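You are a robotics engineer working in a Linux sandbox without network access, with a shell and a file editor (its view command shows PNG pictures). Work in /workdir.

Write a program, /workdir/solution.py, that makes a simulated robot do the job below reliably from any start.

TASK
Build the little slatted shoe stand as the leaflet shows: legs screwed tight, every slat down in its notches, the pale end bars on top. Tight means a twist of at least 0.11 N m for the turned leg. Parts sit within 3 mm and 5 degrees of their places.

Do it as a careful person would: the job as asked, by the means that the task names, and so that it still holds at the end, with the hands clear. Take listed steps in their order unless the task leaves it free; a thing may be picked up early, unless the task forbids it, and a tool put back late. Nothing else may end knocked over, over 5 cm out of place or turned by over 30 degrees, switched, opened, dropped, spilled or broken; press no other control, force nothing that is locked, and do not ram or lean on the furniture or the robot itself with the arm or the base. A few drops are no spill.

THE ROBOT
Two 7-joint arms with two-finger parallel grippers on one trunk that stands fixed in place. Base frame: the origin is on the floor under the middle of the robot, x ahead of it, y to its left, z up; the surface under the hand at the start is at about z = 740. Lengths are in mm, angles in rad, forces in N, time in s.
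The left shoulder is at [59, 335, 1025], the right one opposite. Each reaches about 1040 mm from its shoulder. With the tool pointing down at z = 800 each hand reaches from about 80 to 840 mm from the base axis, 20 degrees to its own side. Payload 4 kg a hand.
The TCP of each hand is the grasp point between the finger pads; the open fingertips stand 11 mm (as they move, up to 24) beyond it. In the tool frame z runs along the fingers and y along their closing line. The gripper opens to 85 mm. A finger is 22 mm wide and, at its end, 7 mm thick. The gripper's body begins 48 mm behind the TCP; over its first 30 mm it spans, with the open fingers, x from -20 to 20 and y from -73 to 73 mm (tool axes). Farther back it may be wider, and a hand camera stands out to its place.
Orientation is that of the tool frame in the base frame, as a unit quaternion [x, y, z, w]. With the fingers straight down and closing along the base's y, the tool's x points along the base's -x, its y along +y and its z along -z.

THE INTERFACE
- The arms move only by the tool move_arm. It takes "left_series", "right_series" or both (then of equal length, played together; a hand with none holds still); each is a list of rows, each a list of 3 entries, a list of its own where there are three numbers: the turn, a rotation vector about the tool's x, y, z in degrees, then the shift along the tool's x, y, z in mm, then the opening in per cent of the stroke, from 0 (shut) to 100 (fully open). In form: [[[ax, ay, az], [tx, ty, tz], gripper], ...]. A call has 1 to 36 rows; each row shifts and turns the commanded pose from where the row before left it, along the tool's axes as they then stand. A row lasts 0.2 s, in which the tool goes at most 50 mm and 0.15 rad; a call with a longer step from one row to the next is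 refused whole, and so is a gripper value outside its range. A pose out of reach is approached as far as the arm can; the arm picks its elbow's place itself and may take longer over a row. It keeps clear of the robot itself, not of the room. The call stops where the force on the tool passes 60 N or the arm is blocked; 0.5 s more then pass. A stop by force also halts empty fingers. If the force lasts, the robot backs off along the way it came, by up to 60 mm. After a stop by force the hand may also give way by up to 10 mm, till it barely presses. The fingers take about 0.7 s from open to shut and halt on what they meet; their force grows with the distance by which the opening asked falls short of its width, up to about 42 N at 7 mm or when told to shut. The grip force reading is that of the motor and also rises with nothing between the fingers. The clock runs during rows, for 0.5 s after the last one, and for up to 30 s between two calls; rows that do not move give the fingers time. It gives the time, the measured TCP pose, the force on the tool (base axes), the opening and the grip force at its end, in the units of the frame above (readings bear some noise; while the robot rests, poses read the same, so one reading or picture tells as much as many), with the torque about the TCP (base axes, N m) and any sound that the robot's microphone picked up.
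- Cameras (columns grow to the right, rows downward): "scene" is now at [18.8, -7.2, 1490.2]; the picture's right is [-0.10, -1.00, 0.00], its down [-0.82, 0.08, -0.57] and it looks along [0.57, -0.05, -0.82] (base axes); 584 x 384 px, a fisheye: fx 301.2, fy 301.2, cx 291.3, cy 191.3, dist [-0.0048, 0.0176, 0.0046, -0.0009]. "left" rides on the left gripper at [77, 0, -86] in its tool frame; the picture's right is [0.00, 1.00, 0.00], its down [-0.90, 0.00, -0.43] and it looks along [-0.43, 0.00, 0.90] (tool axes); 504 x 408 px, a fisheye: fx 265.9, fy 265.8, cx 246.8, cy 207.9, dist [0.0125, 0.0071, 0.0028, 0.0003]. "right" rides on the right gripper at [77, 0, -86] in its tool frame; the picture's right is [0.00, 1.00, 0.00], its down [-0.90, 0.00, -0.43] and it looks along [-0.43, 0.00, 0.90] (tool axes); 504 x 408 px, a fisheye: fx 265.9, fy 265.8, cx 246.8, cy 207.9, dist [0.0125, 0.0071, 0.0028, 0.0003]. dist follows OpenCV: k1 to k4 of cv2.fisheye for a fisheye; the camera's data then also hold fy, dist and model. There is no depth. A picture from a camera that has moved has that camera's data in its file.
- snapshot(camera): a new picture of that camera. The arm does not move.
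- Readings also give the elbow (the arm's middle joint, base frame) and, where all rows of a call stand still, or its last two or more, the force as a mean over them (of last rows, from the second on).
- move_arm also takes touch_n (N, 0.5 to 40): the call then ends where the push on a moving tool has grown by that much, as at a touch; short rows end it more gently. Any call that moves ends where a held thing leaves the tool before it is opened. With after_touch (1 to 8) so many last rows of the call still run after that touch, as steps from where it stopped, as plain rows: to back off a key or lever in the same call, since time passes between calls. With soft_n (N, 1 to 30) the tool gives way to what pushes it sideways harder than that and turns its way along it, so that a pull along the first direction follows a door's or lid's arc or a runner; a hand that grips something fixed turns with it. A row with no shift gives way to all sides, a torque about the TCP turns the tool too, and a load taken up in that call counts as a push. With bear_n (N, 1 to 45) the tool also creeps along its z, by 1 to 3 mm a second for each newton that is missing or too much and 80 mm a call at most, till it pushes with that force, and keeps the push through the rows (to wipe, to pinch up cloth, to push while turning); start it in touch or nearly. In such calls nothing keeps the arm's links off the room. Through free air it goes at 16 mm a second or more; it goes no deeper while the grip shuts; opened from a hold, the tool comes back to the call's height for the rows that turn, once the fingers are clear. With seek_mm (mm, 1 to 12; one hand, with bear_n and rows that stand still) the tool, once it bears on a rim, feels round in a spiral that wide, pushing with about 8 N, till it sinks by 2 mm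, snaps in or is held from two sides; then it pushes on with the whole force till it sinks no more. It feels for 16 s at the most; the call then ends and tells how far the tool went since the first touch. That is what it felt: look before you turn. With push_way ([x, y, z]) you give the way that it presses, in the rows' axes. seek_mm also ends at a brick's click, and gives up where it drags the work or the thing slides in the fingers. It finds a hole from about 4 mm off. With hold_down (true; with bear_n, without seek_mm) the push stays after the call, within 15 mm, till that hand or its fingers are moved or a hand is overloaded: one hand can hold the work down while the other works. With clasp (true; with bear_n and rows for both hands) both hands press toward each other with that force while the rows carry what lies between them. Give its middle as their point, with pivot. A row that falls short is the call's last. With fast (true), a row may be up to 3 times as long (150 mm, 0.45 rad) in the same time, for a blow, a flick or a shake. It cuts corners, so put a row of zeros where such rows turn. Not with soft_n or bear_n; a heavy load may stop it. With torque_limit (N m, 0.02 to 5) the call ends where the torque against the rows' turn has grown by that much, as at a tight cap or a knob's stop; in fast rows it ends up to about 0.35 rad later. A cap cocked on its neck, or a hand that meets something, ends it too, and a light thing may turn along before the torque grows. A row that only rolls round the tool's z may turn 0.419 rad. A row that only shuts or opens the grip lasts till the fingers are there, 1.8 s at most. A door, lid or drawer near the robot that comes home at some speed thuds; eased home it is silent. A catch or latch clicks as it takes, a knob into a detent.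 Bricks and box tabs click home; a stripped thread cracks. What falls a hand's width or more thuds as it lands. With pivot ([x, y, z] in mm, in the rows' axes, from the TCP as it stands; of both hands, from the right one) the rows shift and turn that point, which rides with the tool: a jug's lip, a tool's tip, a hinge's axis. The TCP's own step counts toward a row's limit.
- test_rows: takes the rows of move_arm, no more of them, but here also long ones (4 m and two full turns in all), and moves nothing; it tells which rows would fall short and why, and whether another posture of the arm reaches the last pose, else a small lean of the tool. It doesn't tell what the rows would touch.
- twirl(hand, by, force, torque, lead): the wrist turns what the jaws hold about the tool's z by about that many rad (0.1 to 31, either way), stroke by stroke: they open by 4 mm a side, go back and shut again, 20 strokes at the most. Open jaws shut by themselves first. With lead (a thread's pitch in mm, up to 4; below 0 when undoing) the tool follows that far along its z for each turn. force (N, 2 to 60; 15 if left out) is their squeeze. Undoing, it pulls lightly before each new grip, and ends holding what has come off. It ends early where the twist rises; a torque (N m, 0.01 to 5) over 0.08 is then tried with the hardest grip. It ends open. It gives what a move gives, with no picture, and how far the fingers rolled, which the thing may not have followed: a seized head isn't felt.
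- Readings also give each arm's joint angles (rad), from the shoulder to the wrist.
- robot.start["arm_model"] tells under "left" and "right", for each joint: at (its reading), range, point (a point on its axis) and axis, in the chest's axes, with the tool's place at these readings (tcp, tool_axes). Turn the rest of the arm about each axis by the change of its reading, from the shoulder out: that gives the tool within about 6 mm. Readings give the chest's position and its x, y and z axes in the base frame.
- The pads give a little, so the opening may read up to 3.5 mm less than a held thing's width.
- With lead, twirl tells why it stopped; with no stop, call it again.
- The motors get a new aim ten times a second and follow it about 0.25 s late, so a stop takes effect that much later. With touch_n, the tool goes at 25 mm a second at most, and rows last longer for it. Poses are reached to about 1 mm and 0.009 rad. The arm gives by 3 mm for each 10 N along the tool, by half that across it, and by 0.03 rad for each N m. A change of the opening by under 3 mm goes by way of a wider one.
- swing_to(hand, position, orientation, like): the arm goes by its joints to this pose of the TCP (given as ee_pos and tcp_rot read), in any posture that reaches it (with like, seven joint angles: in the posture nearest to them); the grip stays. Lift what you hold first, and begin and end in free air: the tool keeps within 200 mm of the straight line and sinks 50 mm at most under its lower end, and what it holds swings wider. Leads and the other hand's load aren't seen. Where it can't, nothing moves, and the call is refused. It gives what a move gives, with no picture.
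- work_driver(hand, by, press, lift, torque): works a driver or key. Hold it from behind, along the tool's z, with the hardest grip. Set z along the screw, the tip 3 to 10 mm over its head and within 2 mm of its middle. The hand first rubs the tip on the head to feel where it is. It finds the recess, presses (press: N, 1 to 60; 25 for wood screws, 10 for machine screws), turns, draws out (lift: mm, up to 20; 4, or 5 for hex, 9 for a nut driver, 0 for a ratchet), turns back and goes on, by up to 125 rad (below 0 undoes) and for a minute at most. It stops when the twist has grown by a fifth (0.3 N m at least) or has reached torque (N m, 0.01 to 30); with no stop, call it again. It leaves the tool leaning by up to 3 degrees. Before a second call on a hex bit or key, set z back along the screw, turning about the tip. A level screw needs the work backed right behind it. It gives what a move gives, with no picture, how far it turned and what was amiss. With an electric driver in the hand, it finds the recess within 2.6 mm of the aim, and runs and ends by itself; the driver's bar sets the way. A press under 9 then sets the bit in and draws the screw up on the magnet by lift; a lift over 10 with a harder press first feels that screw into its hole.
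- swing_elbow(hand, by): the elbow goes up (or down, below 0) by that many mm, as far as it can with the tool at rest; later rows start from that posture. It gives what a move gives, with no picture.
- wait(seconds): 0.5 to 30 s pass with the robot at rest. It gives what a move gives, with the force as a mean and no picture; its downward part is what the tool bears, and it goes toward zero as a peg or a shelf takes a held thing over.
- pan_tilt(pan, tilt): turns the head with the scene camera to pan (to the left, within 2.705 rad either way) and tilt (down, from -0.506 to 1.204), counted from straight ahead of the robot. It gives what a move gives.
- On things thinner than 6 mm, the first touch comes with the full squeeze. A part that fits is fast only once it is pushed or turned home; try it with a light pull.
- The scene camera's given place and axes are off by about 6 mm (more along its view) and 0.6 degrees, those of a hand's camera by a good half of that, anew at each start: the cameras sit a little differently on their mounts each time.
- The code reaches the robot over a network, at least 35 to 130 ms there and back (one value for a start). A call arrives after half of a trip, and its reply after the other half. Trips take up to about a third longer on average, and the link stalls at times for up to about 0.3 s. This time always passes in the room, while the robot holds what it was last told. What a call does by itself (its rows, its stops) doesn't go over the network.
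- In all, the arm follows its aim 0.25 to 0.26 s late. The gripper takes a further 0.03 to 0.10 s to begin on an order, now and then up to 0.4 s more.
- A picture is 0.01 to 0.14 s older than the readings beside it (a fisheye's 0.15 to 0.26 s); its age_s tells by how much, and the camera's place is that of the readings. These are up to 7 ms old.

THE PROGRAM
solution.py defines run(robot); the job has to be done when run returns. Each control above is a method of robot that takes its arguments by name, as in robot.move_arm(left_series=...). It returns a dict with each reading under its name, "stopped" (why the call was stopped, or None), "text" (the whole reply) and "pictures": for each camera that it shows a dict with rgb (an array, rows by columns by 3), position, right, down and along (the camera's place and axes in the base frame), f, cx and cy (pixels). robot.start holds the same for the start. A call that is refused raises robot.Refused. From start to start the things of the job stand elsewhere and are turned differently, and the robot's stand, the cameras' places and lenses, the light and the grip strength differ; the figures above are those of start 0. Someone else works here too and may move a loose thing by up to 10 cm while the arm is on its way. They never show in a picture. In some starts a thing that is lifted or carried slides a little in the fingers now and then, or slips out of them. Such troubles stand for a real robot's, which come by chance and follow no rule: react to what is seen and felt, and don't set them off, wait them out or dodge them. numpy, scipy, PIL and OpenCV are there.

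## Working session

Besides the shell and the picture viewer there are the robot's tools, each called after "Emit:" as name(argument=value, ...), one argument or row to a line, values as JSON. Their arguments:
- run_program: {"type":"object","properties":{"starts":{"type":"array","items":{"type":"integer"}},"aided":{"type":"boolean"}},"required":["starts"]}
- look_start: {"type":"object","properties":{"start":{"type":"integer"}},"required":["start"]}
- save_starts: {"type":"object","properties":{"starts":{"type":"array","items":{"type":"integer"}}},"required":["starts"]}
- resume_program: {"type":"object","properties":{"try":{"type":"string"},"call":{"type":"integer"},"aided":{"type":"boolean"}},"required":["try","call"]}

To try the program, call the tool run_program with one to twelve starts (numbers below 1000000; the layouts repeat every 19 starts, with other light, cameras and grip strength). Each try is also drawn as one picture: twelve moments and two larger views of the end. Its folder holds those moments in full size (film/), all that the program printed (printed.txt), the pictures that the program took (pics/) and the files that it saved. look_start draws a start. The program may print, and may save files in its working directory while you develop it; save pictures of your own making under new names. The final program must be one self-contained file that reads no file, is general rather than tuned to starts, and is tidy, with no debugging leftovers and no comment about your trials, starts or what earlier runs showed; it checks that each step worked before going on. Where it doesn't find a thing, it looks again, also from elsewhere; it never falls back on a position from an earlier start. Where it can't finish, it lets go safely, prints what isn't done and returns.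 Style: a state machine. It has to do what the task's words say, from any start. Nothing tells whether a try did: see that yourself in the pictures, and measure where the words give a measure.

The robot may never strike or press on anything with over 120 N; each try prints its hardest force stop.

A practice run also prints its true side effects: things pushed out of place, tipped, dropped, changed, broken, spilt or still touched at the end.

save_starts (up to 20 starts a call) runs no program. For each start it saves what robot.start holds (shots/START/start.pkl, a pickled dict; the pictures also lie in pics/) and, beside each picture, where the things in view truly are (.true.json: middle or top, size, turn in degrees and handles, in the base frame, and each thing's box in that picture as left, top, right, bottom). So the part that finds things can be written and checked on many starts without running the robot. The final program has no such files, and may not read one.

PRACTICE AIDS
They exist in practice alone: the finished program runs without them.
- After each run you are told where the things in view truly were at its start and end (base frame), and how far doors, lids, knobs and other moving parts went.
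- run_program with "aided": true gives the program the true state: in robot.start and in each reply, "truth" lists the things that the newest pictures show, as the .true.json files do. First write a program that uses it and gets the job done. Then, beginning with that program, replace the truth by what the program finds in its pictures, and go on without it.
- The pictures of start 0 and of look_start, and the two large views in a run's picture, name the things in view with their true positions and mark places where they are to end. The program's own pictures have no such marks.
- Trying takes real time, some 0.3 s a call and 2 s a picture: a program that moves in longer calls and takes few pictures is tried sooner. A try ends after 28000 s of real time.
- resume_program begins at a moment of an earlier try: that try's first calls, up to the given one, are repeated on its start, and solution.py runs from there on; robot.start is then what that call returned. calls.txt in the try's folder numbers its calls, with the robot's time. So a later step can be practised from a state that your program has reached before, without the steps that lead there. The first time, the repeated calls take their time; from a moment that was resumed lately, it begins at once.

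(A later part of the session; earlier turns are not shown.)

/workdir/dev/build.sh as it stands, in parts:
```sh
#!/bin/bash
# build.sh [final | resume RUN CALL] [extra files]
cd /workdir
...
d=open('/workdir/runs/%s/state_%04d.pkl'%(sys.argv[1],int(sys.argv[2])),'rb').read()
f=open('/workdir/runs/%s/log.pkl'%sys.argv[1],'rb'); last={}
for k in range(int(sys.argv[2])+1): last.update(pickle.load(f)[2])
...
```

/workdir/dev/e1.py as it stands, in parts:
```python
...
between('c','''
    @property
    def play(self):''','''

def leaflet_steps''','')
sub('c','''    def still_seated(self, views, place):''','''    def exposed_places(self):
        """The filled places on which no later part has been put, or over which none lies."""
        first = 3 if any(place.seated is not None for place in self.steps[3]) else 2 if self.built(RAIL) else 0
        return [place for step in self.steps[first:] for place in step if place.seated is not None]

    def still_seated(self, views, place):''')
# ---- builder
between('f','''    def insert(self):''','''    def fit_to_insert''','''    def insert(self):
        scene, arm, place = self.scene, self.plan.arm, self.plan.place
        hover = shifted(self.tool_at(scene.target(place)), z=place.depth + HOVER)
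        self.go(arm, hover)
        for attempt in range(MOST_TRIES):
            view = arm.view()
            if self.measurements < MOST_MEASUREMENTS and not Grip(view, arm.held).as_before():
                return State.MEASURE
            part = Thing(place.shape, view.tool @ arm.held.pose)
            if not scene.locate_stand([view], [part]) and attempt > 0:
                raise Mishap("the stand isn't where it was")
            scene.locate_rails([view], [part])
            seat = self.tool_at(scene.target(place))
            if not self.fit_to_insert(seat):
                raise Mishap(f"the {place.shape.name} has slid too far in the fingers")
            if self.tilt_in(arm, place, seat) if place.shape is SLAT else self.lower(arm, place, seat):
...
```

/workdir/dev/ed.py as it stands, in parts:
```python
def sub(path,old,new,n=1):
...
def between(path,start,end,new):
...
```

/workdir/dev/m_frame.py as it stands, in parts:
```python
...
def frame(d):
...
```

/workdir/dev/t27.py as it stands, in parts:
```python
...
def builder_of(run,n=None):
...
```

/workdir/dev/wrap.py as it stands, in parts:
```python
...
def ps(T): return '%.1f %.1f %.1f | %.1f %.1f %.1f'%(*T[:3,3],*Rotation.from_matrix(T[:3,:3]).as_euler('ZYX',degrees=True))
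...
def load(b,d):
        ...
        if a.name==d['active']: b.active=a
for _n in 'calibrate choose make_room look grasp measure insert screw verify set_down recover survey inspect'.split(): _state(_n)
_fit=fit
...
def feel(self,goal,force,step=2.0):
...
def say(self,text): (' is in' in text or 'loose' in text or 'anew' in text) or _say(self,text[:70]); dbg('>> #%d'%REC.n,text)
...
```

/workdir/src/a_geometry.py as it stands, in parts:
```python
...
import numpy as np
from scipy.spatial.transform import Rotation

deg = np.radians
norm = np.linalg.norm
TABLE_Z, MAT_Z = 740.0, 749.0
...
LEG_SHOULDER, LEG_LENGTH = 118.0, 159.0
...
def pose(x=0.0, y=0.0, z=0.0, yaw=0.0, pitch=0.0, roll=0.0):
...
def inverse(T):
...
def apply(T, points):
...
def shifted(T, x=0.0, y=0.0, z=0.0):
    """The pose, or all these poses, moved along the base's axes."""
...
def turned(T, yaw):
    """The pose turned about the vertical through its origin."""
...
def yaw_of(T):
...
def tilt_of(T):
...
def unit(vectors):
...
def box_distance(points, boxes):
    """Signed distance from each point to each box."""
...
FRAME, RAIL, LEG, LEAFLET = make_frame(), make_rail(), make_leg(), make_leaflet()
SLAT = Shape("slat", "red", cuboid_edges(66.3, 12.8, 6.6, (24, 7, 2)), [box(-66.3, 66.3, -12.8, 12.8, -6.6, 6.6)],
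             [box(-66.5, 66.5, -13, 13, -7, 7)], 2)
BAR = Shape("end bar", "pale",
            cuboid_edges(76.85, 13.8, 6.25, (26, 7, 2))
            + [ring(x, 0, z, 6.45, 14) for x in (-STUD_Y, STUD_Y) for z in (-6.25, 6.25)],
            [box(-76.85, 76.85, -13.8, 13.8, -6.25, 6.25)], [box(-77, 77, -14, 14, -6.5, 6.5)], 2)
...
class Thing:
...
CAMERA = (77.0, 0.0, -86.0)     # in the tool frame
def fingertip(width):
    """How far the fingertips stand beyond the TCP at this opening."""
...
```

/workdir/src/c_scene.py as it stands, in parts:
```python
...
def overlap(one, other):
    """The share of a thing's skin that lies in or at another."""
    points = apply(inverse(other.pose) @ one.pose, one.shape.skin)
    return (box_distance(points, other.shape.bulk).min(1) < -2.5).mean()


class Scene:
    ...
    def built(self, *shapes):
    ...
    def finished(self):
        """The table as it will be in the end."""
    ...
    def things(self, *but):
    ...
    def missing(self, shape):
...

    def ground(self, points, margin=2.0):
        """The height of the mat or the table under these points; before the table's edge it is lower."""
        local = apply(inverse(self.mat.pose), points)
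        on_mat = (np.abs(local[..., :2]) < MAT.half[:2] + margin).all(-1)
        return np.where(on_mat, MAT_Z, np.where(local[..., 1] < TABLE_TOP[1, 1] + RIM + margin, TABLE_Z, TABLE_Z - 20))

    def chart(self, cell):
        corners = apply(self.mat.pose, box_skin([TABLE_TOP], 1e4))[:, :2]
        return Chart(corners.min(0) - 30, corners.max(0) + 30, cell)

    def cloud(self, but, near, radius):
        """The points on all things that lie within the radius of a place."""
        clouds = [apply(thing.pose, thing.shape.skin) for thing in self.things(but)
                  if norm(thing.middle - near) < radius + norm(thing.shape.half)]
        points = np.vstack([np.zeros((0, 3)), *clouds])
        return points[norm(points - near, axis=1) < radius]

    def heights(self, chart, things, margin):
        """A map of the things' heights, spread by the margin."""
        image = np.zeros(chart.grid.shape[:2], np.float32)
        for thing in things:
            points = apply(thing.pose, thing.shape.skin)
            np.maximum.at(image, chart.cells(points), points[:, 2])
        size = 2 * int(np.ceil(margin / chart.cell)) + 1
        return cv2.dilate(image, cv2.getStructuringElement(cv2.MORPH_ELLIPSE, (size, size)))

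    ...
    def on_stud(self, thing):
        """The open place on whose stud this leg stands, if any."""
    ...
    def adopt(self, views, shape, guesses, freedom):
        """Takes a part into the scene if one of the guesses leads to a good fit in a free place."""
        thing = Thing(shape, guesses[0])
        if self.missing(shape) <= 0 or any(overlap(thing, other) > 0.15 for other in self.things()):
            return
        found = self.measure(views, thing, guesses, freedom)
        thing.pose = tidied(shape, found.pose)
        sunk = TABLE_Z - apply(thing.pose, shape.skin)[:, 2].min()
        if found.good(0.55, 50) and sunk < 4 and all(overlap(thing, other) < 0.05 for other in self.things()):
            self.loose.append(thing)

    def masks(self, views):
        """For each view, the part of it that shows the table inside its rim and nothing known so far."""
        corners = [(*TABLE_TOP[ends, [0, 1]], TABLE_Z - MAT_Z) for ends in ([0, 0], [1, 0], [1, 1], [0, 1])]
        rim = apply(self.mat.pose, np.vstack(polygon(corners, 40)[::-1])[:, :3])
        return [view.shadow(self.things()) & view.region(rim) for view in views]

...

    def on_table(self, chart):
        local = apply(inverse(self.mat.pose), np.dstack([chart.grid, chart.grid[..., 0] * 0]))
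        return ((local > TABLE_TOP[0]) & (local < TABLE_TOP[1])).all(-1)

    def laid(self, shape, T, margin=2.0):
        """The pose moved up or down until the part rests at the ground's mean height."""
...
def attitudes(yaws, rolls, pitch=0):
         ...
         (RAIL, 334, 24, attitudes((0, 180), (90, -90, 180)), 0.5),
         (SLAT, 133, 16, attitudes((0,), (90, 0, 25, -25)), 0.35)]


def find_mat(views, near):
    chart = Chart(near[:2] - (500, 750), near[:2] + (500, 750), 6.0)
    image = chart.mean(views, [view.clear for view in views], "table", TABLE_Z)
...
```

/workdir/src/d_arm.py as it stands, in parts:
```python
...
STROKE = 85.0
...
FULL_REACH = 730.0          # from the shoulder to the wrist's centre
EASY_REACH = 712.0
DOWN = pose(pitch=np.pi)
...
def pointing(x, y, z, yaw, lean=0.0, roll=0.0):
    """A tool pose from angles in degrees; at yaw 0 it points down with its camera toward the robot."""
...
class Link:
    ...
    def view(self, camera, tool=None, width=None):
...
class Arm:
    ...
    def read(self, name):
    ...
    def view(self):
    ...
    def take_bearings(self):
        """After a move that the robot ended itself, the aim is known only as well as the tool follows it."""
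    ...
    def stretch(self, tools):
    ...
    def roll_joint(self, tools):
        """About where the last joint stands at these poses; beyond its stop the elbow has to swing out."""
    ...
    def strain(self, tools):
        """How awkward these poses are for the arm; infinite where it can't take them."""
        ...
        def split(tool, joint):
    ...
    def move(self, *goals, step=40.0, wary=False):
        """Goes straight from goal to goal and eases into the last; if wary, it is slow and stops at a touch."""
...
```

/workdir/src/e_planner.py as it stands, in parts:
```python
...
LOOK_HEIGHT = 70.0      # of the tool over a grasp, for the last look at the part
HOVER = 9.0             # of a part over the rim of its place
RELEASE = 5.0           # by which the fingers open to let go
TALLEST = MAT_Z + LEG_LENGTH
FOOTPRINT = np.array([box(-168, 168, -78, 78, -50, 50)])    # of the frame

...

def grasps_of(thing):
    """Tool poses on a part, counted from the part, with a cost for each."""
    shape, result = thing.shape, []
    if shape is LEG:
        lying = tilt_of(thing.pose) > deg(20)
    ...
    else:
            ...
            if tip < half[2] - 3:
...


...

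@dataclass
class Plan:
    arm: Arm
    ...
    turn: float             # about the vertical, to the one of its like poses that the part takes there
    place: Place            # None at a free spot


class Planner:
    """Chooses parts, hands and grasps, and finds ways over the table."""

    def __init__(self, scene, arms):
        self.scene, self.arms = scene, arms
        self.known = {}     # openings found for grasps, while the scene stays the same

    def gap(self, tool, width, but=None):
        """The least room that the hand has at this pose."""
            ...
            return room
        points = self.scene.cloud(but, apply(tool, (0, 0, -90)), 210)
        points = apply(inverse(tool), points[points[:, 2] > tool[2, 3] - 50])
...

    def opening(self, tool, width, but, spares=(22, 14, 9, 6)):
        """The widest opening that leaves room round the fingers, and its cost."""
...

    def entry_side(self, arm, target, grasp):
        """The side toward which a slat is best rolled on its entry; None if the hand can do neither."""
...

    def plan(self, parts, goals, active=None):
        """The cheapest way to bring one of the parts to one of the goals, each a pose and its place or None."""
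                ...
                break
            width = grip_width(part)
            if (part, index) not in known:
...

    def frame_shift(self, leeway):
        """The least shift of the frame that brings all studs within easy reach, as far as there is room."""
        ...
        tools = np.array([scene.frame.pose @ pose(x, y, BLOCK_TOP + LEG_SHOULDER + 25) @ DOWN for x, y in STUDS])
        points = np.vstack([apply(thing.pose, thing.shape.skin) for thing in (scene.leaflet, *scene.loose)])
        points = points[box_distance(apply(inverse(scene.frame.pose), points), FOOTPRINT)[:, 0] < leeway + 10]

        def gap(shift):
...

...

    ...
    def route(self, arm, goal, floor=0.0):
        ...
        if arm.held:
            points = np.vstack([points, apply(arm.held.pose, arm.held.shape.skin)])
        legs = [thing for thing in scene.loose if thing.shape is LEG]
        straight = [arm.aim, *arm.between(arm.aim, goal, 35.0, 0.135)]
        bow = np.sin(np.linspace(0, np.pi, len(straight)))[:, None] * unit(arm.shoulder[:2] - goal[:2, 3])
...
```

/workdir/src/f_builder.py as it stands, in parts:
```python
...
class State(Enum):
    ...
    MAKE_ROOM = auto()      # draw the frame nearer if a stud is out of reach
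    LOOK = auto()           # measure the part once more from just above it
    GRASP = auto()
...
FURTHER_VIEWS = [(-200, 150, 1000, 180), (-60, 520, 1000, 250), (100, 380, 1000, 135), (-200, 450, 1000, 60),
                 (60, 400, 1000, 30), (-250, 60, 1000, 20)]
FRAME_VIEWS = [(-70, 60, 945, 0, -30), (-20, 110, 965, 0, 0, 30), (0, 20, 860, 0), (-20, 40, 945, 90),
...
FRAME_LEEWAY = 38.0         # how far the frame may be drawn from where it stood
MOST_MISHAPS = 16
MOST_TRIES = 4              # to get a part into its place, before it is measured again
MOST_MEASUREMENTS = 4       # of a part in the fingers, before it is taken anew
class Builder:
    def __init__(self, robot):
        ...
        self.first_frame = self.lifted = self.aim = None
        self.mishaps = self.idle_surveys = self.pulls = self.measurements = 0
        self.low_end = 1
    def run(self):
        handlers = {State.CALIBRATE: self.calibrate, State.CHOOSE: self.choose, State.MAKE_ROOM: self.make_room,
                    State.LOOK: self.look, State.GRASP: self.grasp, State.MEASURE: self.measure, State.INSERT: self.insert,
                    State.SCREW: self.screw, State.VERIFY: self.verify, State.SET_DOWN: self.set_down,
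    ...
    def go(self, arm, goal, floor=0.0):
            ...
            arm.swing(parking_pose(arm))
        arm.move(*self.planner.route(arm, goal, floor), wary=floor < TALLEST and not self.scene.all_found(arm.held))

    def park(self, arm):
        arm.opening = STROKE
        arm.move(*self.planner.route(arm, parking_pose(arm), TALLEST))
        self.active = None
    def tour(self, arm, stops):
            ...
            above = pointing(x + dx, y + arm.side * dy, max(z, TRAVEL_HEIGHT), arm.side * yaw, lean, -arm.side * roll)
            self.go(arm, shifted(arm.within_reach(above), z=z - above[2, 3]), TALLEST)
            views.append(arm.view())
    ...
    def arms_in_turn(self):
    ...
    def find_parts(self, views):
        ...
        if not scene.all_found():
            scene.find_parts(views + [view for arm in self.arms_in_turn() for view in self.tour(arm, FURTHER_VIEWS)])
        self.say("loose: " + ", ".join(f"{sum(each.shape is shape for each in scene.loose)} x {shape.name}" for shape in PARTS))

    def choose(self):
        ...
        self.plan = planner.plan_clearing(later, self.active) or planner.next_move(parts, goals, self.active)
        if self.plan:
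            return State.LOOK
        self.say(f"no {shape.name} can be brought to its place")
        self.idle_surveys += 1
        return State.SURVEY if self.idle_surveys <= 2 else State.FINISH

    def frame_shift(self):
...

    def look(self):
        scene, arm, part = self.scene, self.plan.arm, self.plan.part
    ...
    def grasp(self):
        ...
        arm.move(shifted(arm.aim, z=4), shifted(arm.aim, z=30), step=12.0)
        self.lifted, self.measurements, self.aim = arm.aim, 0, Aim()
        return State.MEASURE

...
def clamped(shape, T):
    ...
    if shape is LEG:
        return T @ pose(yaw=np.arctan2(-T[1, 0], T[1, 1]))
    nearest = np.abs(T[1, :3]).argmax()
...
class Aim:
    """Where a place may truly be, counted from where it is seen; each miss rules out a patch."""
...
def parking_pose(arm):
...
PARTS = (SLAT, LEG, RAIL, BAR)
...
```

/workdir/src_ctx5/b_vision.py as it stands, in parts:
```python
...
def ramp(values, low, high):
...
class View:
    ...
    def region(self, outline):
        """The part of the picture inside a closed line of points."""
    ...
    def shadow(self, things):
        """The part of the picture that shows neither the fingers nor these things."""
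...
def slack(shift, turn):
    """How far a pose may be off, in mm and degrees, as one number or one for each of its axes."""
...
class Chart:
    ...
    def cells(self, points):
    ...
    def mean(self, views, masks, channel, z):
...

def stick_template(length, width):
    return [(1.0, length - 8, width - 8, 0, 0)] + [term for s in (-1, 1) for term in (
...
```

```bash
cd /workdir/dev; cat > e3.py <<'E'
from ed import *
# ---------------- geometry
sub('a','''    @property
    def middle(self):
        return apply(self.pose, self.shape.centre)
''','''    @property
    def middle(self):
        return apply(self.pose, self.shape.centre)

    @property
    def skin(self):
        return apply(self.pose, self.shape.skin)

    @property
    def quarter_turns(self):
        """How many quarter turns about its length a part is from lying the right way up."""
        return 0 if self.shape is LEG else round(np.arctan2(-self.pose[2, 1], self.pose[2, 2]) / (np.pi / 2))

    @property
    def toppled(self):
        return self.shape is LEG and tilt_of(self.pose) > deg(20)

    @property
    def attitude(self):
        """The turn from upright to the nearest way in which the part can lie on level ground."""
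        return pose(pitch=-np.pi / 2) if self.toppled else pose(roll=-self.quarter_turns * np.pi / 2)

    @property
    def grip_width(self):
        return 2 * self.shape.half[2 if self.quarter_turns % 2 else 1]
''')
# ---------------- planner
between('e','def grasps_of(thing):','@dataclass\nclass Plan','''def leg_grasps(toppled):
    """At its shoulder, from where it can be stood up and screwed on; a lying leg also round its belly."""
    grasps = []
    for yaw, lean in itertools.product(range(0, 360, 180 if toppled else 30), (0, 15, -15, 30, -30, 45, -45, 55, -55)):
        tip = pose(0, 0, LEG_SHOULDER - 10, deg(yaw)) @ DOWN @ pose(pitch=deg(lean))
        grasps.append((tip @ pose(z=-14 if abs(lean) < 40 else -19), abs(lean) / 15))
    for yaw, lean in itertools.product((0, 180) if toppled else (), (90, -90, 70, -70, 110, -110, 125, -125)):
        grasps.append((pose(0, 0, 65, deg(yaw)) @ DOWN @ pose(pitch=deg(lean)) @ pose(z=-17), abs(abs(lean) - 90) / 15))
    return grasps


def stick_grasps(shape, attitude):
    """Across a slat, rail or bar: at several places, leans and depths."""
    grasps, half = [], np.abs(attitude[:3, :3] @ shape.half)
    spread, above = (22.0, 7.0) if shape is RAIL else (12.0, 3.0)
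    for yaw, lean, offset, rise in itertools.product((0, 180), range(-30, 31, 10), range(-3, 4), (0, 2.5, 5, 9, 13)):
        tip = above + rise + 11 * np.sin(deg(abs(lean))) - half[2]
        if tip < half[2] - 3:
            tool = inverse(attitude) @ pose(offset * spread, 0, tip, deg(yaw)) @ DOWN @ pose(pitch=deg(lean))
            tool = tool @ pose(z=-24)
            sees_end_face = shape is SLAT and abs(apply(tool, CAMERA)[0]) > half[0]
            grasps.append((tool, abs(lean) / 12 + abs(offset) ** 1.3 * 0.7 + rise / 1.5 + 1.5 * sees_end_face))
    return grasps


def grasps_of(part):
    """Tool poses on a part, counted from the part, and a cost for each."""
    grasps = leg_grasps(part.toppled) if part.shape is LEG else stick_grasps(part.shape, part.attitude)
    return np.array([tool for tool, _ in grasps]), np.array([cost for _, cost in grasps])


def like_turns(shape, T):
    """The turns about the vertical after which a part at this pose fills the same place."""
    return [0.0] if Thing(shape, T).toppled else shape.turns


''')
sub('e','''    place: Place            # None at a free spot

''','''    place: Place            # None at a free spot


@dataclass
class Drag:
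    arm: Arm
    part: Thing
    tool: np.ndarray        # with the shut fingertips on the part
    shift: np.ndarray

''')
sub('e','''self.scene.cloud(but, apply(tool, (0, 0, -90)), 210)''','''self.scene.cloud(but, apply(tool, (0, 0, -130)), 240)''')
between('e','''    def opening(self''','''    def entry_side''','''    def opening(self, tool, part, spares=(22, 14, 9, 6)):
        """The widest opening that leaves room round the fingers on a part, and its cost."""
        if self.gap(tool, part.grip_width, part) > 2.0:
            for rank, spare in enumerate(spares):
                if self.gap(tool, part.grip_width + spare, part) > min(spare / 3, 3.0):
                    return part.grip_width + spare, 0.7 * rank
        return None, np.inf

    def pick_opening(self, part, index, tool):
        """The same for one of the part's grasps, if the way down to it is free too."""
        if (part, index) not in self.known:
            opening, cost = self.opening(tool, part)
            way = [(35, opening), (LOOK_HEIGHT, STROKE), (2 * LOOK_HEIGHT, STROKE)]
            free = opening and all(self.gap(shifted(tool, z=z), width, part) > 0 for z, width in way)
            self.known[part, index] = (opening, cost) if free else (None, np.inf)
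        return self.known[part, index]

''')
between('e','''    def plan(self, parts''','''    def frame_shift''','''    def pick_costs(self, part, arm):
        """The part's grasps and what each costs this arm, with a little chance in it once a grasp has failed."""
        grasps, costs = grasps_of(part)
        picks = part.pose @ grasps
        costs = costs + arm.strain(picks) + part.failures * np.random.default_rng(part.failures).uniform(1, 3, len(costs))
        costs += 3 * ramp(arm.stretch(shifted(picks, z=220)), EASY_REACH, FULL_REACH + 15)   # to clear the stand
        return grasps, np.where(arm.stretch(shifted(picks, z=LOOK_HEIGHT)) < FULL_REACH - 4, costs, np.inf)

    def options(self, parts, goals, active):
        """All plans that are within reach, each with its cost and the number of its grasp, the cheapest first."""
        options = []
        for part, arm in itertools.product(parts, self.arms):
            grasps, costs = self.pick_costs(part, arm)
            for target, place in goals:
                for turn in like_turns(part.shape, target):
                    puts = shifted(turned(target, turn) @ grasps, z=HOVER + (place.depth if place else 0))
                    total = costs + arm.strain(puts) + (arm is not active) + norm(part.middle[:2] - target[:2, 3]) / 150
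                    total += np.abs(arm.roll_joint(puts) - arm.roll_joint(part.pose @ grasps)) / 2
                    if place and part.shape is LEG:     # it is screwed on with the tool on its axis
                        total[grasps[:, 2, 2] > -0.999] = np.inf
                    options += [(total[i], i, Plan(arm, part, grasps[i], None, target, turn, place))
                                for i in np.flatnonzero(total < np.inf)]
        return sorted(options, key=lambda option: option[0])

    def can_put(self, plan):
        grasp = pose(yaw=plan.turn) @ plan.grasp
        if self.opening(turned(plan.target, plan.turn) @ plan.grasp, plan.part, (RELEASE,))[0] is None:
            return False
        return not (plan.place and plan.part.shape is SLAT) or bool(self.entry_side(plan.arm, plan.target, grasp))

    def plan(self, parts, goals, active=None):
        """The cheapest way to bring one of the parts to one of the goals, each a pose and its place or None."""
        best, limit, misfits = None, np.inf, 0
        for cost, index, plan in self.options(parts, goals, active):
            if cost >= limit or misfits > 300:
                break
            plan.opening, extra = self.pick_opening(plan.part, index, plan.part.pose @ plan.grasp)
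            if cost + extra < limit:
                if self.can_put(plan):
                    best, limit = plan, cost + extra
                else:
                    misfits += 1
        return best

    def can_take(self, part, spare=6, but=None, tries=None):
        """Whether some hand reaches the part and has room to grasp it."""
        grasps, costs = grasps_of(part)[0], np.min([self.pick_costs(part, arm)[1] for arm in self.arms], axis=0)
        picks = (part.pose @ grasps[i] for i in np.argsort(costs)[:tries] if costs[i] < np.inf)
        return any(self.gap(pick, part.grip_width + spare, but or part) > min(spare / 3, 4.0) for pick in picks)

    def free_spots(self, part, near, attitude=np.eye(4)):
        """Poses on the mat with room all round for this part, the nearest to a place first."""
        scene, chart, shape = self.scene, self.scene.chart(5.0), part.shape
        taken = scene.heights(chart, scene.things(part), 30.0) > 0
        yaws = (90, 0) if shape in (SLAT, BAR) else (0,) if shape is LEG and attitude[2, 2] > 0.5 else (0, 90, 180, 270)
        spots = []
        for x, y, yaw in itertools.product(range(-420, 421, 30), range(-240, 261, 25), yaws):
            spot = scene.laid(shape, scene.mat.pose @ pose(x, y, 0, deg(yaw)) @ attitude, np.inf)
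            points = apply(spot, shape.skin[::3])
            if any(norm(spot[:2, 3] - point[:2]) < 70 for point in scene.blocked):
                continue
            if not taken[chart.cells(points)].any() and scene.ground(points, -8.0).min() == MAT_Z:
                spots.append(spot)
        return sorted(spots, key=lambda spot: norm(spot[:2, 3] - near[:2]))

    def tipped(self, part, spot):
        """The pose at a spot from which a part that lies on its side falls a quarter turn toward upright."""
        turns = part.quarter_turns
        half = part.shape.half[[2, 1] if turns % 2 else [1, 2]]
        roll = -turns * np.pi / 2 + np.sign(turns) * (np.arctan2(*half) + deg(12))
        return self.scene.laid(part.shape, spot @ pose(roll=roll), np.inf)

    def next_move(self, parts, goals, active):
        """Frees the stand and the other parts of what has fallen on them, then goes on with one of these parts."""
        scene, self.known = self.scene, {}
        middle = np.mean([target[:3, 3] for target, _ in goals], axis=0)
        before_stand = np.array([middle[0] - 170, middle[1] / 2])
        for part in filter(scene.perched, scene.loose):
            found = part.failures < 6 and self.plan_relay(part, before_stand, [], active)
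            if found:
                return found
        ready = [part for part in parts if not (part.quarter_turns or part.toppled or scene.covered(part))]
        found = self.plan(ready, goals, active)
        for part in sorted(parts, key=lambda each: norm(each.middle - middle) + 200 * each.failures):
            found = found or self.plan_relay(part, part.middle if part.quarter_turns else before_stand, goals, active)
        return found

    def plan_relay(self, part, near, goals, active):
        """Moves a part to a free spot, from which it can be brought to one of the goals or turned further upright."""
        if self.scene.covered(part) or not self.can_take(part):
            return None
        spots = self.free_spots(part, near)[:120:3]
        for spot in spots:
            found = self.plan([part], [(self.tipped(part, spot) if part.quarter_turns else spot, None)], active)
            if found and (part.quarter_turns or not goals or self.plan([Thing(part.shape, spot)], goals)):
                return found
        if part.toppled or part.quarter_turns:      # it has to lie in another place or direction first
            ends = [(spot if part.toppled else self.tipped(part, spot), None) for spot in spots[::4]]
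            for spot in self.free_spots(part, near, part.attitude)[:200:3]:
                found = self.plan([Thing(part.shape, spot)], ends) and self.plan([part], [(spot, None)], active)
                if found:
                    return found
        return None

    def plan_clearing(self, parts, active):
        """Moves away one of the parts that lie so near the stand that it would come to stand in the hand's way."""
        scene, ahead = self.scene, Planner(self.scene.finished(), self.arms)
        self.known = {}
        for part in parts:
            near = box_distance(apply(inverse(scene.frame.pose), part.skin), FOOTPRINT).min() < 100
            if near and not (part.quarter_turns or scene.covered(part) or ahead.can_take(part, 30, tries=25)):
                spots = (spot for spot in self.free_spots(part, part.middle)
                         if ahead.can_take(Thing(part.shape, spot), 30, tries=25))
                found = self.plan([part], [(spot, None) for spot in itertools.islice(spots, 8)], active)
                if found:
                    return found
        return None

    def plan_put_away(self, arm, failures):
        """Finds a free spot for the part that the hand holds, however it holds it."""
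        part, grasp = Thing(arm.held.shape, arm.tool @ arm.held.pose, failures), inverse(arm.held.pose)
        untilted = Thing(part.shape, DOWN @ arm.held.pose).attitude
        for attitude in (np.eye(4), untilted):
            for spot in self.free_spots(part, part.middle, attitude):
                tools = {turn: turned(spot, turn) @ grasp for turn in like_turns(part.shape, spot)}
                turn = min(tools, key=lambda each: arm.strain(shifted(tools[each], z=HOVER)))
                if arm.strain(shifted(tools[turn], z=HOVER)) < np.inf and self.gap(tools[turn], arm.width + RELEASE) > 0:
                    return Plan(arm, part, grasp, arm.width + RELEASE, spot, turn, None)
        return None

    def plan_drag(self, parts):
        """Finds how to draw a part that is hemmed in, under the shut fingertips, to where a hand can take it."""
        scene = self.scene
        stuck = [part for part in parts if (part.shape is not LEG or part.toppled)
                 and (scene.covered(part) or part.failures > 2 or not self.can_take(part))]
        for length, part, angle in itertools.product((20, 35, 55, 80, 120), stuck, range(0, 360, 30)):
            shift = length * pose(yaw=yaw_of(part.pose @ inverse(part.attitude)) + deg(angle))[:3, 0]
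            way = [Thing(part.shape, shifted(part.pose, *(share * shift))) for share in np.linspace(1, 0.1, 6)]
            if any(overlap(each, other) > overlap(part, other) for each in way for other in scene.things(part)):
                continue
            if scene.ground(way[0].middle, -25.0) < TABLE_Z or scene.covered(way[0], part):
                continue
            found = self.can_take(way[0], 14, part, 60) and self.drag_by(part, shift)
            if found:
                return found
        return None

    def drag_by(self, part, shift):
        """Where and how a hand can press on a part to draw it by this shift."""
        length, drags = part.shape.half.max(), []
        along = part.pose[:3, part.shape.half.argmax()]
        for arm, yaw, share in itertools.product(self.arms, range(0, 360, 45), (0, 0.4, -0.4, 0.8, -0.8)):
            x, y, z = part.middle + share * length * along
            tool = pointing(x, y, z + part.rest_height + fingertip(0), yaw)
            drags.append((arm.strain(shifted(tool, z=30)) + arm.strain(shifted(tool, *shift)) + 5 * abs(share),
                          Drag(arm, part, tool, shift)))
        return next((drag for cost, drag in sorted(drags, key=lambda each: each[0]) if cost < np.inf and all(
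            self.gap(shifted(drag.tool, *(share * shift)), 0, part) > 1 for share in (0, 0.5, 1))), None)

''')
sub('e','''np.vstack([apply(thing.pose, thing.shape.skin) for thing in (scene.leaflet, *scene.loose)])''','''np.vstack([thing.skin for thing in (scene.leaflet, *scene.loose)])''')
sub('e','''np.vstack([points, apply(arm.held.pose, arm.held.shape.skin)])''','''np.vstack([points, arm.held.skin])''')
sub('e','''if thing.shape is LEG]
        straight''','''if thing.shape is LEG and not thing.toppled]
        straight''')
sub('a','''    @property
    def grip_width(self):''','''    @property
    def rest_height(self):
        """Of its middle over the ground, when it lies that way."""
        return np.abs(self.attitude[2, :3]) @ self.shape.half

    @property
    def grip_width(self):''')
# ---------------- scene
sub('c','''[apply(thing.pose, thing.shape.skin) for thing in self.things(but)
''','''[thing.skin for thing in self.things(but)
''')
sub('c','''            points = apply(thing.pose, thing.shape.skin)
            np.maximum''','''            points = thing.skin
            np.maximum''')
sub('c','''TABLE_Z - apply(thing.pose, shape.skin)[:, 2].min()''','''TABLE_Z - thing.skin[:, 2].min()''')
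sub('c','''    points = apply(inverse(other.pose) @ one.pose, one.shape.skin)
''','''    if norm(one.middle - other.middle) > norm(one.shape.half) + norm(other.shape.half):
        return 0.0
    points = apply(inverse(other.pose), one.skin)
''')
sub('c','''    def chart(self, cell):''','''    def perched(self, part):
        """Whether a part lies on other things, with one end or altogether."""
        return part.middle[2] - part.rest_height > MAT_Z + 4 and not self.on_stud(part)

    def covered(self, part, but=None):
        """Whether something would keep the part from being lifted."""
        raised = [Thing(part.shape, shifted(part.pose, z=z)) for z in range(10, 200, 10)]
        return any(overlap(each, other) > overlap(part, other) + 0.01
                   for other in self.things(part, but, self.leaflet) for each in raised)

    def chart(self, cell):''')
sub('c','''    def on_table(self, chart):''','''    def find_fallen(self, views, shape):
        """Looks for a part in any pose, also on other things, by the colour that they don't account for."""
        chart = self.chart(5.0)
        levels = np.arange(TABLE_Z + 5, TABLE_Z + 250, chart.cell)
        masks = self.masks(views, shape.colour)
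        hull = np.array([chart.hull(views, masks, shape.colour, z, 2) for z in levels])
        space = Space(chart, levels, np.nan_to_num(3 * hull - 2) * self.on_table(chart))
        for middle, axis in space.sticks(LEG_SHOULDER if shape is LEG else 2 * shape.half[0], self.missing(shape) + 2):
            aligned = pose(*middle, np.arctan2(axis[1], axis[0]), -np.arcsin(axis[2]))
            guesses = [aligned @ pose(x) @ attitude for x in (0, -14, 14) for attitude in FALLEN[shape]]
            self.adopt(views, shape, guesses, slack(8, (5, 5, 0.01) if shape is LEG else (15, 5, 5)))

    def on_table(self, chart):''')
sub('c','''    def masks(self, views):
        """For each view, the part of it that shows the table inside its rim and nothing known so far."""''','''    def masks(self, views, colour=None):
        """For each view, the part of it that shows the table inside its rim and nothing known (of this colour)."""''')
sub('c','''        return [view.shadow(self.things()) & view.region(rim) for view in views]''','''        known = [thing for thing in self.things() if colour is None or thing.shape.colour in (colour, None)]
        return [view.shadow(known) & view.region(rim) for view in views]''')
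sub('c','''         (SLAT, 133, 16, attitudes((0,), (90, 0, 25, -25)), 0.35)]
''','''         (SLAT, 133, 16, attitudes((0,), (90, 0, 25, -25)), 0.35)]
FALLEN = {SLAT: attitudes((0,), (0, 35, -35, 90)), BAR: attitudes((0,), (0, 35, -35, 90)),
          RAIL: attitudes((0, 180), (0, 45, -45, 90, -90, 135, -135, 180)),
          LEG: [turn @ pose(pitch=np.pi / 2) @ pose(z=-LEG_SHOULDER / 2) for turn in attitudes((0, 180), (0,))]}
''')
sub('b','''def stick_template(''','''class Space:
    """Evidence over a chart at several heights: above 0 where something is, below 0 where nothing is."""

    def __init__(self, chart, levels, evidence):
        self.low, self.cell = np.r_[chart.low, levels[0]], chart.cell
        self.evidence = np.moveaxis(evidence, 0, -1)

    def sticks(self, length, limit):
        """The middles and directions of straight things of this length, found from random pairs of points."""
        smooth = ndimage.uniform_filter(self.evidence, 3)
        points = self.low + self.cell * np.argwhere((self.evidence > 0.3) & (smooth > 0))
        if len(points) < 10:
            return
        first, second = points[np.random.default_rng(0).integers(len(points), size=(2, 200000))]
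        apart = norm(second - first, axis=1)
        pairs = np.flatnonzero((apart > 0.3 * length) & (apart < length))[:40000]
        middles, axes = (first + second)[pairs] / 2, unit(second - first)[pairs]
        lines = middles[:, None] + np.linspace(-0.46, 0.46, 21)[:, None] * length * axes[:, None]
        merit = ndimage.map_coordinates(smooth, np.moveaxis((lines - self.low) / self.cell, -1, 0), order=1, cval=-1).mean(1)
        for _ in range(limit):
            if merit.max(initial=0) < 0.05:
                return
            best = merit.argmax()
            yield middles[best], axes[best]
            merit[(norm(middles - middles[best], axis=1) < 0.3 * length) & (np.abs(axes @ axes[best]) > 0.9)] = -1


def stick_template(''')
sub('a','''from scipy.spatial''','''from scipy import ndimage
from scipy.spatial''')
# ---------------- builder
sub('f','''            scene.find_parts(views + [view for arm in self.arms_in_turn() for view in self.tour(arm, FURTHER_VIEWS)])
''','''            views = views + [view for arm in self.arms_in_turn() for view in self.tour(arm, FURTHER_VIEWS)]
            scene.find_parts(views)
        for shape in PARTS:
            if scene.missing(shape) > 0:
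                scene.find_fallen(views, shape)
''')
sub('f','''                 (60, 400, 1000, 30), (-250, 60, 1000, 20)]''','''                 (60, 400, 1000, 30), (-250, 60, 1000, 20), (-130, 80, 1060, 0), (-20, 40, 1060, 90),
                 (30, 70, 1040, 180), (0, 230, 1060, 260)]''')
sub('f','''z=z - above[2, 3]), TALLEST)''','''z=z - above[2, 3]), self.scene.ceiling())''')
sub('f','''parking_pose(arm), TALLEST))''','''parking_pose(arm), self.scene.ceiling()))''')
sub('f','''wary=floor < TALLEST and not self''','''wary=not floor and not self''')
sub('e','''TALLEST = MAT_Z + LEG_LENGTH
''','')
sub('c','''    def ground(self, points''','''    def ceiling(self):
        """The height that things may reach whose places aren't known: a standing leg, or a part on the stand."""
        return self.frame.pose[2, 3] + LEG_LENGTH + 22 if self.built(LEG) else MAT_Z + LEG_LENGTH

    def ground(self, points''')
sub('f','''        if self.plan:
            return State.LOOK
''','''        if self.plan:
            return State.LOOK
        self.plan = self.drags < MOST_DRAGS and planner.plan_drag([*parts, *filter(scene.perched, scene.loose)])
        if self.plan:
            return State.DRAG
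''')
sub('f','''    def look(self):''','''    def drag(self):
        arm, tool = self.plan.arm, self.plan.tool
        self.drags += 1
        self.say(f"drawing a {self.plan.part.shape.name} into the open")
        arm.opening = 0.0
        self.go(arm, shifted(tool, z=30))
        if arm.feel(shifted(tool, z=-8), 2.0, 1.5):
            shift = self.plan.shift + DRAG_LAG * unit(self.plan.shift)
            arm.play(arm.between(arm.aim, shifted(arm.aim, *shift), 4.0, 0.1), bear_n=5.0)
            arm.take_bearings()
        arm.move(shifted(arm.aim, z=45), step=10.0)
        self.scene.loose.remove(self.plan.part)
        return State.SURVEY

    def look(self):''')
sub('f','''    LOOK = auto() ''','''    DRAG = auto()           # draw a part that is hemmed in into the open
    LOOK = auto() ''')
sub('f','''                    State.LOOK: self.look,''','''                    State.DRAG: self.drag, State.LOOK: self.look,''')
sub('f','''self.pulls = self.measurements = 0''','''self.pulls = self.drags = self.measurements = 0''')
sub('f','''MOST_MISHAPS = 16
''','''DRAG_LAG = 3.5              # by which a part stays behind the fingertips that draw it
MOST_MISHAPS = 16
MOST_DRAGS = 8
''')
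sub('f','grip_width(part)','part.grip_width')
sub('f','''        return T @ pose(yaw=np.arctan2(-T[1, 0], T[1, 1]))''','''        return T @ pose(yaw=np.arctan2(-T[1, 0] * np.copysign(1, T[1, 1]), abs(T[1, 1])))''')
sub('f','''        self.lifted, self.measurements, self.aim = arm.aim, 0, Aim()
        return State.MEASURE''','''        self.lifted, self.measurements, self.aim = arm.aim, 0, Aim()
        return State.SET_DOWN if self.scene.perched(part) and not plan.place else State.MEASURE''')
E
python e3.py; sed -i 's/ make_room look grasp/ make_room drag look grasp/' wrap.py; export OMP_NUM_THREADS=1; cat > t28.py <<'E'
from t27 import *
b=builder_of(sys.argv[1],int(sys.argv[2]) if len(sys.argv)>2 else None); s=b.scene
if sys.argv[1]=='015': s.steps[0][:]=[]
for k in range(3):
    t0=time.time(); st=b.choose(); p=b.plan
    print(st,'%.1fs'%(time.time()-t0))
    if st is State.DRAG: print(p.arm.name,p.part.shape.name,ps(p.tool),p.shift); p.part.pose=shifted(p.part.pose,*p.shift); continue
    if st is not State.LOOK: break
    print(p.arm.name,p.part.shape.name,ps(p.part.pose),'g',ps(p.grasp@DOWN),'->',p.place and p.place.name,ps(p.target),np.degrees(p.turn),'tool',ps(turned(p.target,p.turn)@p.grasp@DOWN))
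    s.loose.remove(p.part)
    if p.place: p.place.seated=p.place.pose
    else: s.loose.append(Thing(p.part.shape,p.target))
E
python t28.py 015; python t11.py 0 4 | cut -c1-150 | head -30
```

```text
State.DRAG 1.1s
left leg 707.7 365.2 802.0 | 90.0 0.0 180.0 [15.87 12.17  0.  ]
State.LOOK 1.6s
left leg 707.8 375.3 763.8 | 7.5 -90.0 -180.0 g 17.0 0.0 65.0 | 0.0 90.0 0.0 -> None 490.7 292.7 763.8 | 89.4 -90.0 -179.5 0.0 tool 490.8 357.7 780.8 | -90.1 -0.0 -0.0
State.LOOK 0.9s
left leg 490.7 292.7 763.8 | 89.4 -90.0 -179.5 g 13.4 -0.0 121.4 | 180.0 -45.0 0.0 -> None 515.1 -127.4 749.0 | 89.9 0.0 0.0 90.0 tool 501.7 -127.3 870.4 | -0.1 -45.0 -0.0
start 0
  right lower slat 1  from  439 -159 g 12.0 0.0 20.0 | 0.0 -0.0 0.0 op 48 st 433 617 q7  146  149 n8 zmax 848  0.8s 0.0s
  right lower slat 2  from  439  -94 g 12.0 0.0 20.0 | 0.0 -0.0 0.0 op 48 st 464 637 q7  138  145 n8 zmax 843  0.7s 0.0s
  right lower slat 3  from  439  -28 g 12.0 0.0 20.0 | 0.0 -0.0 0.0 op 48 st 501 659 q7  132  141 n8 zmax 843  0.6s 0.0s
  right lower slat 4  from  439   38 g -12.0 -0.0 20.0 | 180.0 -0.0 0.0 op 48 st 527 665 q7  -56  -44 n8 zmax 843  0.5s 0.0s
  left  lower slat 5  from  439  104 g 12.0 0.0 20.0 | 0.0 -0.0 0.0 op 48 st 459 631 q7  139  146 n8 zmax 894  0.4s 0.0s
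  right @468,-437     from  622 -242 g 0.0 -0.0 20.5 | 180.0 -0.0 0.0 op 50 st 574 425 q7  -19    4 n10 zmax 841  2.9s 0.0s
  left  leg 4         from  550  273 g 0.0 0.0 122.0 | -150.0 -0.0 0.0 op 50 st 519 680 q7  -47  -58 n8 zmax 1050  0.5s 0.0s
  left  @492,-77      from  752  283 g -3.6 0.0 121.5 | 180.0 15.0 0.0 op 50 st 628 537 q7  -15  -26 n15 zmax 1089  0.6s 0.0s
  right leg 3         from  492  -77 g 0.0 0.0 122.0 | -150.0 -0.0 0.0 op 50 st 527 669 q7   79   65 n8 zmax 943  0.4s 0.0s
  left  leg 2         from  568  388 g 0.0 0.0 122.0 | -150.0 -0.0 0.0 op 50 st 535 572 q7  -34  -32 n10 zmax 1042  0.4s 0.0s
  left  @392,-77      from  694  297 g 0.0 0.0 122.0 | -150.0 -0.0 0.0 op 50 st 655 553 q7  -43  -31 n16 zmax 1090  0.5s 0.0s
  right leg 1         from  392  -77 g 0.0 0.0 122.0 | -150.0 -0.0 0.0 op 50 st 449 561 q7   72   61 n8 zmax 943  0.3s 0.0s
  right rail 1        from  542 -369 g 0.0 -0.0 20.0 | 180.0 -0.0 0.0 op 52 st 488 631 q7   -6 -133 n14 zmax 999  0.5s 0.0s
  right rail 2        from  547 -516 g -26.2 0.0 21.5 | 0.0 -10.0 0.0 op 52 st 486 698 q7 -129 -121 n18 zmax 1001  0.4s 0.0s
  right upper slat 1  from  440 -226 g -12.0 -0.0 20.0 | 180.0 -0.0 0.0 op 48 st 389 630 q7  -26  -31 n10 zmax 995  0.4s 0.0s
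  right upper slat 3  from  456  185 g -12.0 -0.0 20.0 | 180.0 -0.0 0.0 op 48 st 648 664 q7  -46  -39 n12 zmax 995  0.3s 0.0s
  right upper slat 2  from  440 -292 g -12.0 -0.0 20.0 | 180.0 -0.0 0.0 op 48 st 376 646 q7  -17  -35 n12 zmax 995  0.2s 0.0s
  left  upper slat 6  from  447  292 g 12.0 0.0 20.0 | 0.0 -0.0 0.0 op 48 st 383 642 q7  -15  -34 n11 zmax 995  0.1s 0.0s
  left  upper slat 5  from  439  368 g -12.0 -0.0 20.0 | 180.0 -0.0 0.0 op 48 st 375 660 q7   -5  -38 n14 zmax 995  0.1s 0.0s
  left  @467,403      from  479  465 g -12.0 -23.0 0.0 | 180.0 -0.0 -90.0 op 36 st 433 423 q7    7  -30 n8 zmax 806  0.5s 0.0s
  left  upper slat 4  from  467  403 g 12.0 0.0 20.0 | 0.0 -0.0 0.0 op 48 st 406 681 q7   -0  -41 n15 zmax 995  0.1s 0.0s
  right end bar 1     from  704 -310 g -0.0 0.0 23.0 | 0.0 -0.0 0.0 op 50 st 648 631 q7  -16  -27 n9 zmax 998  0.2s 0.0s
  right end bar 2     from  468 -437 g 8.2 0.0 22.8 | 0.0 20.0 0.0 op 50 st 315 683 q7    9  -57 n20 zmax 997  0.1s 0.0s
State.INSPECT
start 4
  right lower slat 5  from  351   55 g 12.0 0.0 20.0 | 0.0 -0.0 0.0 op 48 st 499 604 q7  124  132 n7 zmax 916  1.0s 0.0s
  right lower slat 1  from  335 -208 g 12.0 0.0 20.0 | 0.0 -0.0 0.0 op 48 st 321 507 q7  146  150 n8 zmax 848  1.1s 0.0s
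  right lower slat 2  from  336 -143 g 12.0 0.0 20.0 | 0.0 -0.0 0.0 op 48 st 353 526 q7  136  145 n8 zmax 843  0.7s 0.0s
  right lower slat 3  from  336  -77 g 12.0 0.0 20.0 | 0.0 -0.0 0.0 op 48 st 393 549 q7  128  140 n8 zmax 843  0.6s 0.0s<sys>:0: UserWarning: Gimbal lock detected. Setting third angle to zero since it is not possible to uniquely determine all angles.
```

```bash
cd /workdir/runs/015_start7; wc -l calls.txt; sed -n '1,3p;48,52p;184,187p' calls.txt | cut -c1-120; grep -n "== #136" debug.txt | head -2
```

```text
237 calls.txt
1 5.4 s move_arm
2 12.4 s move_arm
3 13.5 s pan_tilt
48 89.2 s move_arm
49 89.3 s snapshot
50 95.6 s move_arm
51 98.5 s move_arm
52 100.2 s move_arm
184 625.3 s move_arm
185 625.4 s snapshot
186 631.7 s move_arm
187 631.9 s snapshot
114:== #136 t=625 real=476 choose 
116:== #136 t=625 real=477 survey 
```

```bash
cd /workdir/dev; python - <<'E'
s=open('build.sh').read()
s=s.replace("f=open('/workdir/runs/%s/log.pkl'%sys.argv[1],'rb'); last={}","""import glob
last={}
for r in sorted(glob.glob('/workdir/runs/*_'+sys.argv[1].split('_')[1]+'/log.pkl')):
    x=pickle.load(open(r,'rb'))
    if isinstance(x,tuple) and 'arm_model' in x[2]: last=dict(x[2])
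f=open('/workdir/runs/%s/log.pkl'%sys.argv[1],'rb')""")
open('build.sh','w').write(s)
E
cat > x4.py <<'E'

def _choose(self):
    self.scene.steps[0][:]=[]
    if len(self.scene.built(LEG))==4: return State.FINISH
    return _choose0(self)
_choose0=Builder.choose; Builder.choose=_choose
E
./build.sh resume 015_start7 136 dev/x4.py
```

```text
(no output)
```

Emit:
resume_program(
  try="015_start7",
  call=185,
  aided=true,
)

```text
start 7: the program ran to its end; ended at 696 s after 78 calls; force stops 0; side effects: none; picture: runs/016_start7/film.png
truly, at the start (base frame, mm): notched rail middle [524.0, -453.0, 751.0], turned -172.0 degrees; pale end bar middle [571.0, -142.0, 755.0], turned 0.0 degrees; notched rail middle [491.0, -334.0, 760.0], turned 0.0 degrees; pale end bar middle [571.0, -204.0, 755.0], turned 0.0 degrees; slat middle [583.0, 537.0, 756.0], turned -78.0 degrees; slat middle [344.0, 461.0, 756.0], turned 25.0 degrees; slat middle [354.0, 348.0, 756.0], turned 86.0 degrees; slat middle [388.0, 270.0, 756.0], turned -90.0 degrees; slat middle [388.0, 204.0, 756.0], turned -90.0 degrees; slat middle [388.0, 138.0, 756.0], turned -90.0 degrees; slat middle [388.0, 72.0, 756.0], turned -90.0 degrees; slat middle [388.0, 6.0, 756.0], turned -90.0 degrees; slat middle [388.0, -60.0, 756.0], turned -90.0 degrees; slat middle [388.0, -126.0, 756.0], turned -90.0 degrees; slat middle [388.0, -192.0, 756.0], turned -90.0 degrees; turned leg middle [484.0, 513.0, 828.0], turned -104.0 degrees
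truly, at the end (base frame, mm): notched rail middle [524.0, -453.0, 751.0], turned -172.0 degrees; pale end bar middle [717.0, -249.0, 755.0], turned -90.0 degrees; notched rail middle [491.0, -334.0, 760.0], turned 0.0 degrees; pale end bar middle [571.0, -204.0, 755.0], turned 0.0 degrees; slat middle [583.0, 537.0, 756.0], turned -78.0 degrees; slat middle [344.0, 461.0, 756.0], turned 25.0 degrees; slat middle [354.0, 348.0, 756.0], turned 86.0 degrees; slat middle [388.0, 270.0, 756.0], turned -90.0 degrees; slat middle [363.0, 181.0, 756.0], turned -89.0 degrees; slat middle [388.0, 138.0, 756.0], turned -90.0 degrees; slat middle [388.0, 72.0, 756.0], turned -90.0 degrees; slat middle [388.0, 6.0, 756.0], turned -90.0 degrees; slat middle [388.0, -60.0, 756.0], turned -90.0 degrees; slat middle [388.0, -126.0, 756.0], turned -90.0 degrees; slat middle [388.0, -192.0, 756.0], turned -90.0 degrees; turned leg middle [627.0, 238.0, 869.0], turned -133.0 degrees
[   358 s] drawing a leg into the open
[   361 s] drag: the left arm: out of reach
[   430 s] leg 4 is not in its place
[   696 s] not done: lower slat 1, lower slat 2, lower slat 3, lower slat 4, lowe
```

```bash
cd /workdir/dev; grep -E "^(>>|==|   #[0-9]+ (move_arm|feel))|still" ../runs/016_start7/debug.txt | cut -c1-260 | head -40; sed -n '48,52p;180,190p' ../runs/016_start7/calls.txt
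```

```text
== #0 t=358 real=0 choose 
== #0 t=358 real=2 drag 
>> #0 drawing a leg into the open
   #1 move_arm left hand out of reach, approached as far as the arm can: row 1 (row 1: joint 4, 7 at its end (1 is at the shoulder); short by 12.0 mm and 0.122 rad)
>> #1 drag: the left arm: out of reach
== #1 t=361 real=4 recover 
== #1 t=361 real=4 survey 
   still leg 2 True 0.24 n116
   still leg 3 True 0.32 n139
   still leg 4 False 0.26 n141
   still leg 4 False 0.26 n188
>> #33 leg 4 is not in its place
>> #33 loose: 11 x slat, 2 x leg, 2 x rail, 2 x end bar
== #33 t=430 real=68 choose 
== #33 t=430 real=70 look left leg -> leg 4 part 483.6 513.4 749.0 | 0.0 0.0 0.0 grasp 0.0 0.0 122.0 | -150.0 -0.0 0.0 open 50
== #35 t=444 real=77 grasp 
   #38 feel False tool-goal [-1.09 -0.1   2.  ] rot [ 0.15  0.28 -0.02] F [-0.2 -0.2  1.5] T [-0.01  0.03  0.  ] z 873.0 stretch 481 q7 21/-17
== #40 t=454 real=82 measure 
== #41 t=454 real=84 insert 
   #46 feel True tool-goal [0.82 0.64 9.14] rot [-0.   -0.23 -0.13] F [-0.3  0.1  0.6] T [ 0.03 -0.01  0.01] z 917.3 stretch 607 q7 9/-20
== #46 t=464 real=92 screw 
== #48 t=553 real=183 verify 
>> #52 leg 4 is in
== #52 t=557 real=187 choose 
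== #52 t=557 real=191 look left leg -> leg 1 part 683.9 450.7 749.0 | -0.0 -0.0 0.0 grasp 0.0 0.0 122.0 | -150.0 -0.0 0.0 open 50
== #54 t=567 real=196 grasp 
   #57 feel False tool-goal [-0.5   0.67 -0.4 ] rot [-0.1  -0.15 -0.38] F [-0.4  0.1  1.6] T [ 0.01 -0.02 -0.01] z 870.6 stretch 650 q7 -15/-30
== #59 t=576 real=202 measure 
== #60 t=576 real=202 insert 
   #65 feel True tool-goal [-0.73  0.86 18.15] rot [ 0.19 -0.17 -0.17] F [-0.3  0.8  0.4] T [0.   0.03 0.  ] z 923.9 stretch 632 q7 -14/-22
   #70 feel True tool-goal [-0.76 -0.33  8.95] rot [ 0.22 -0.06 -0.15] F [-0.2 -0.3  0.8] T [0.   0.02 0.02] z 914.7 stretch 629 q7 -14/-22
== #70 t=596 real=220 screw 
== #72 t=685 real=313 verify 
>> #76 leg 1 is in
>> #78 not done: lower slat 1, lower slat 2, lower slat 3, lower slat 4, lower slat 5, rail 1, rail 2, upper slat 1, upper slat 2, upper slat 3, upper slat 4, upper slat 5, upper slat 6, end bar 1, end bar 2
48 89.2 s move_arm
49 89.3 s snapshot
50 95.6 s move_arm
51 98.5 s move_arm
52 100.1 s move_arm
180 352.1 s twirl
181 354.1 s twirl
182 355.4 s move_arm
183 356.6 s move_arm
184 357.7 s move_arm
185 357.9 s snapshot
186 361.1 s move_arm
187 366.8 s move_arm
188 367.0 s snapshot
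189 369.5 s move_arm
190 369.6 s snapshot
```

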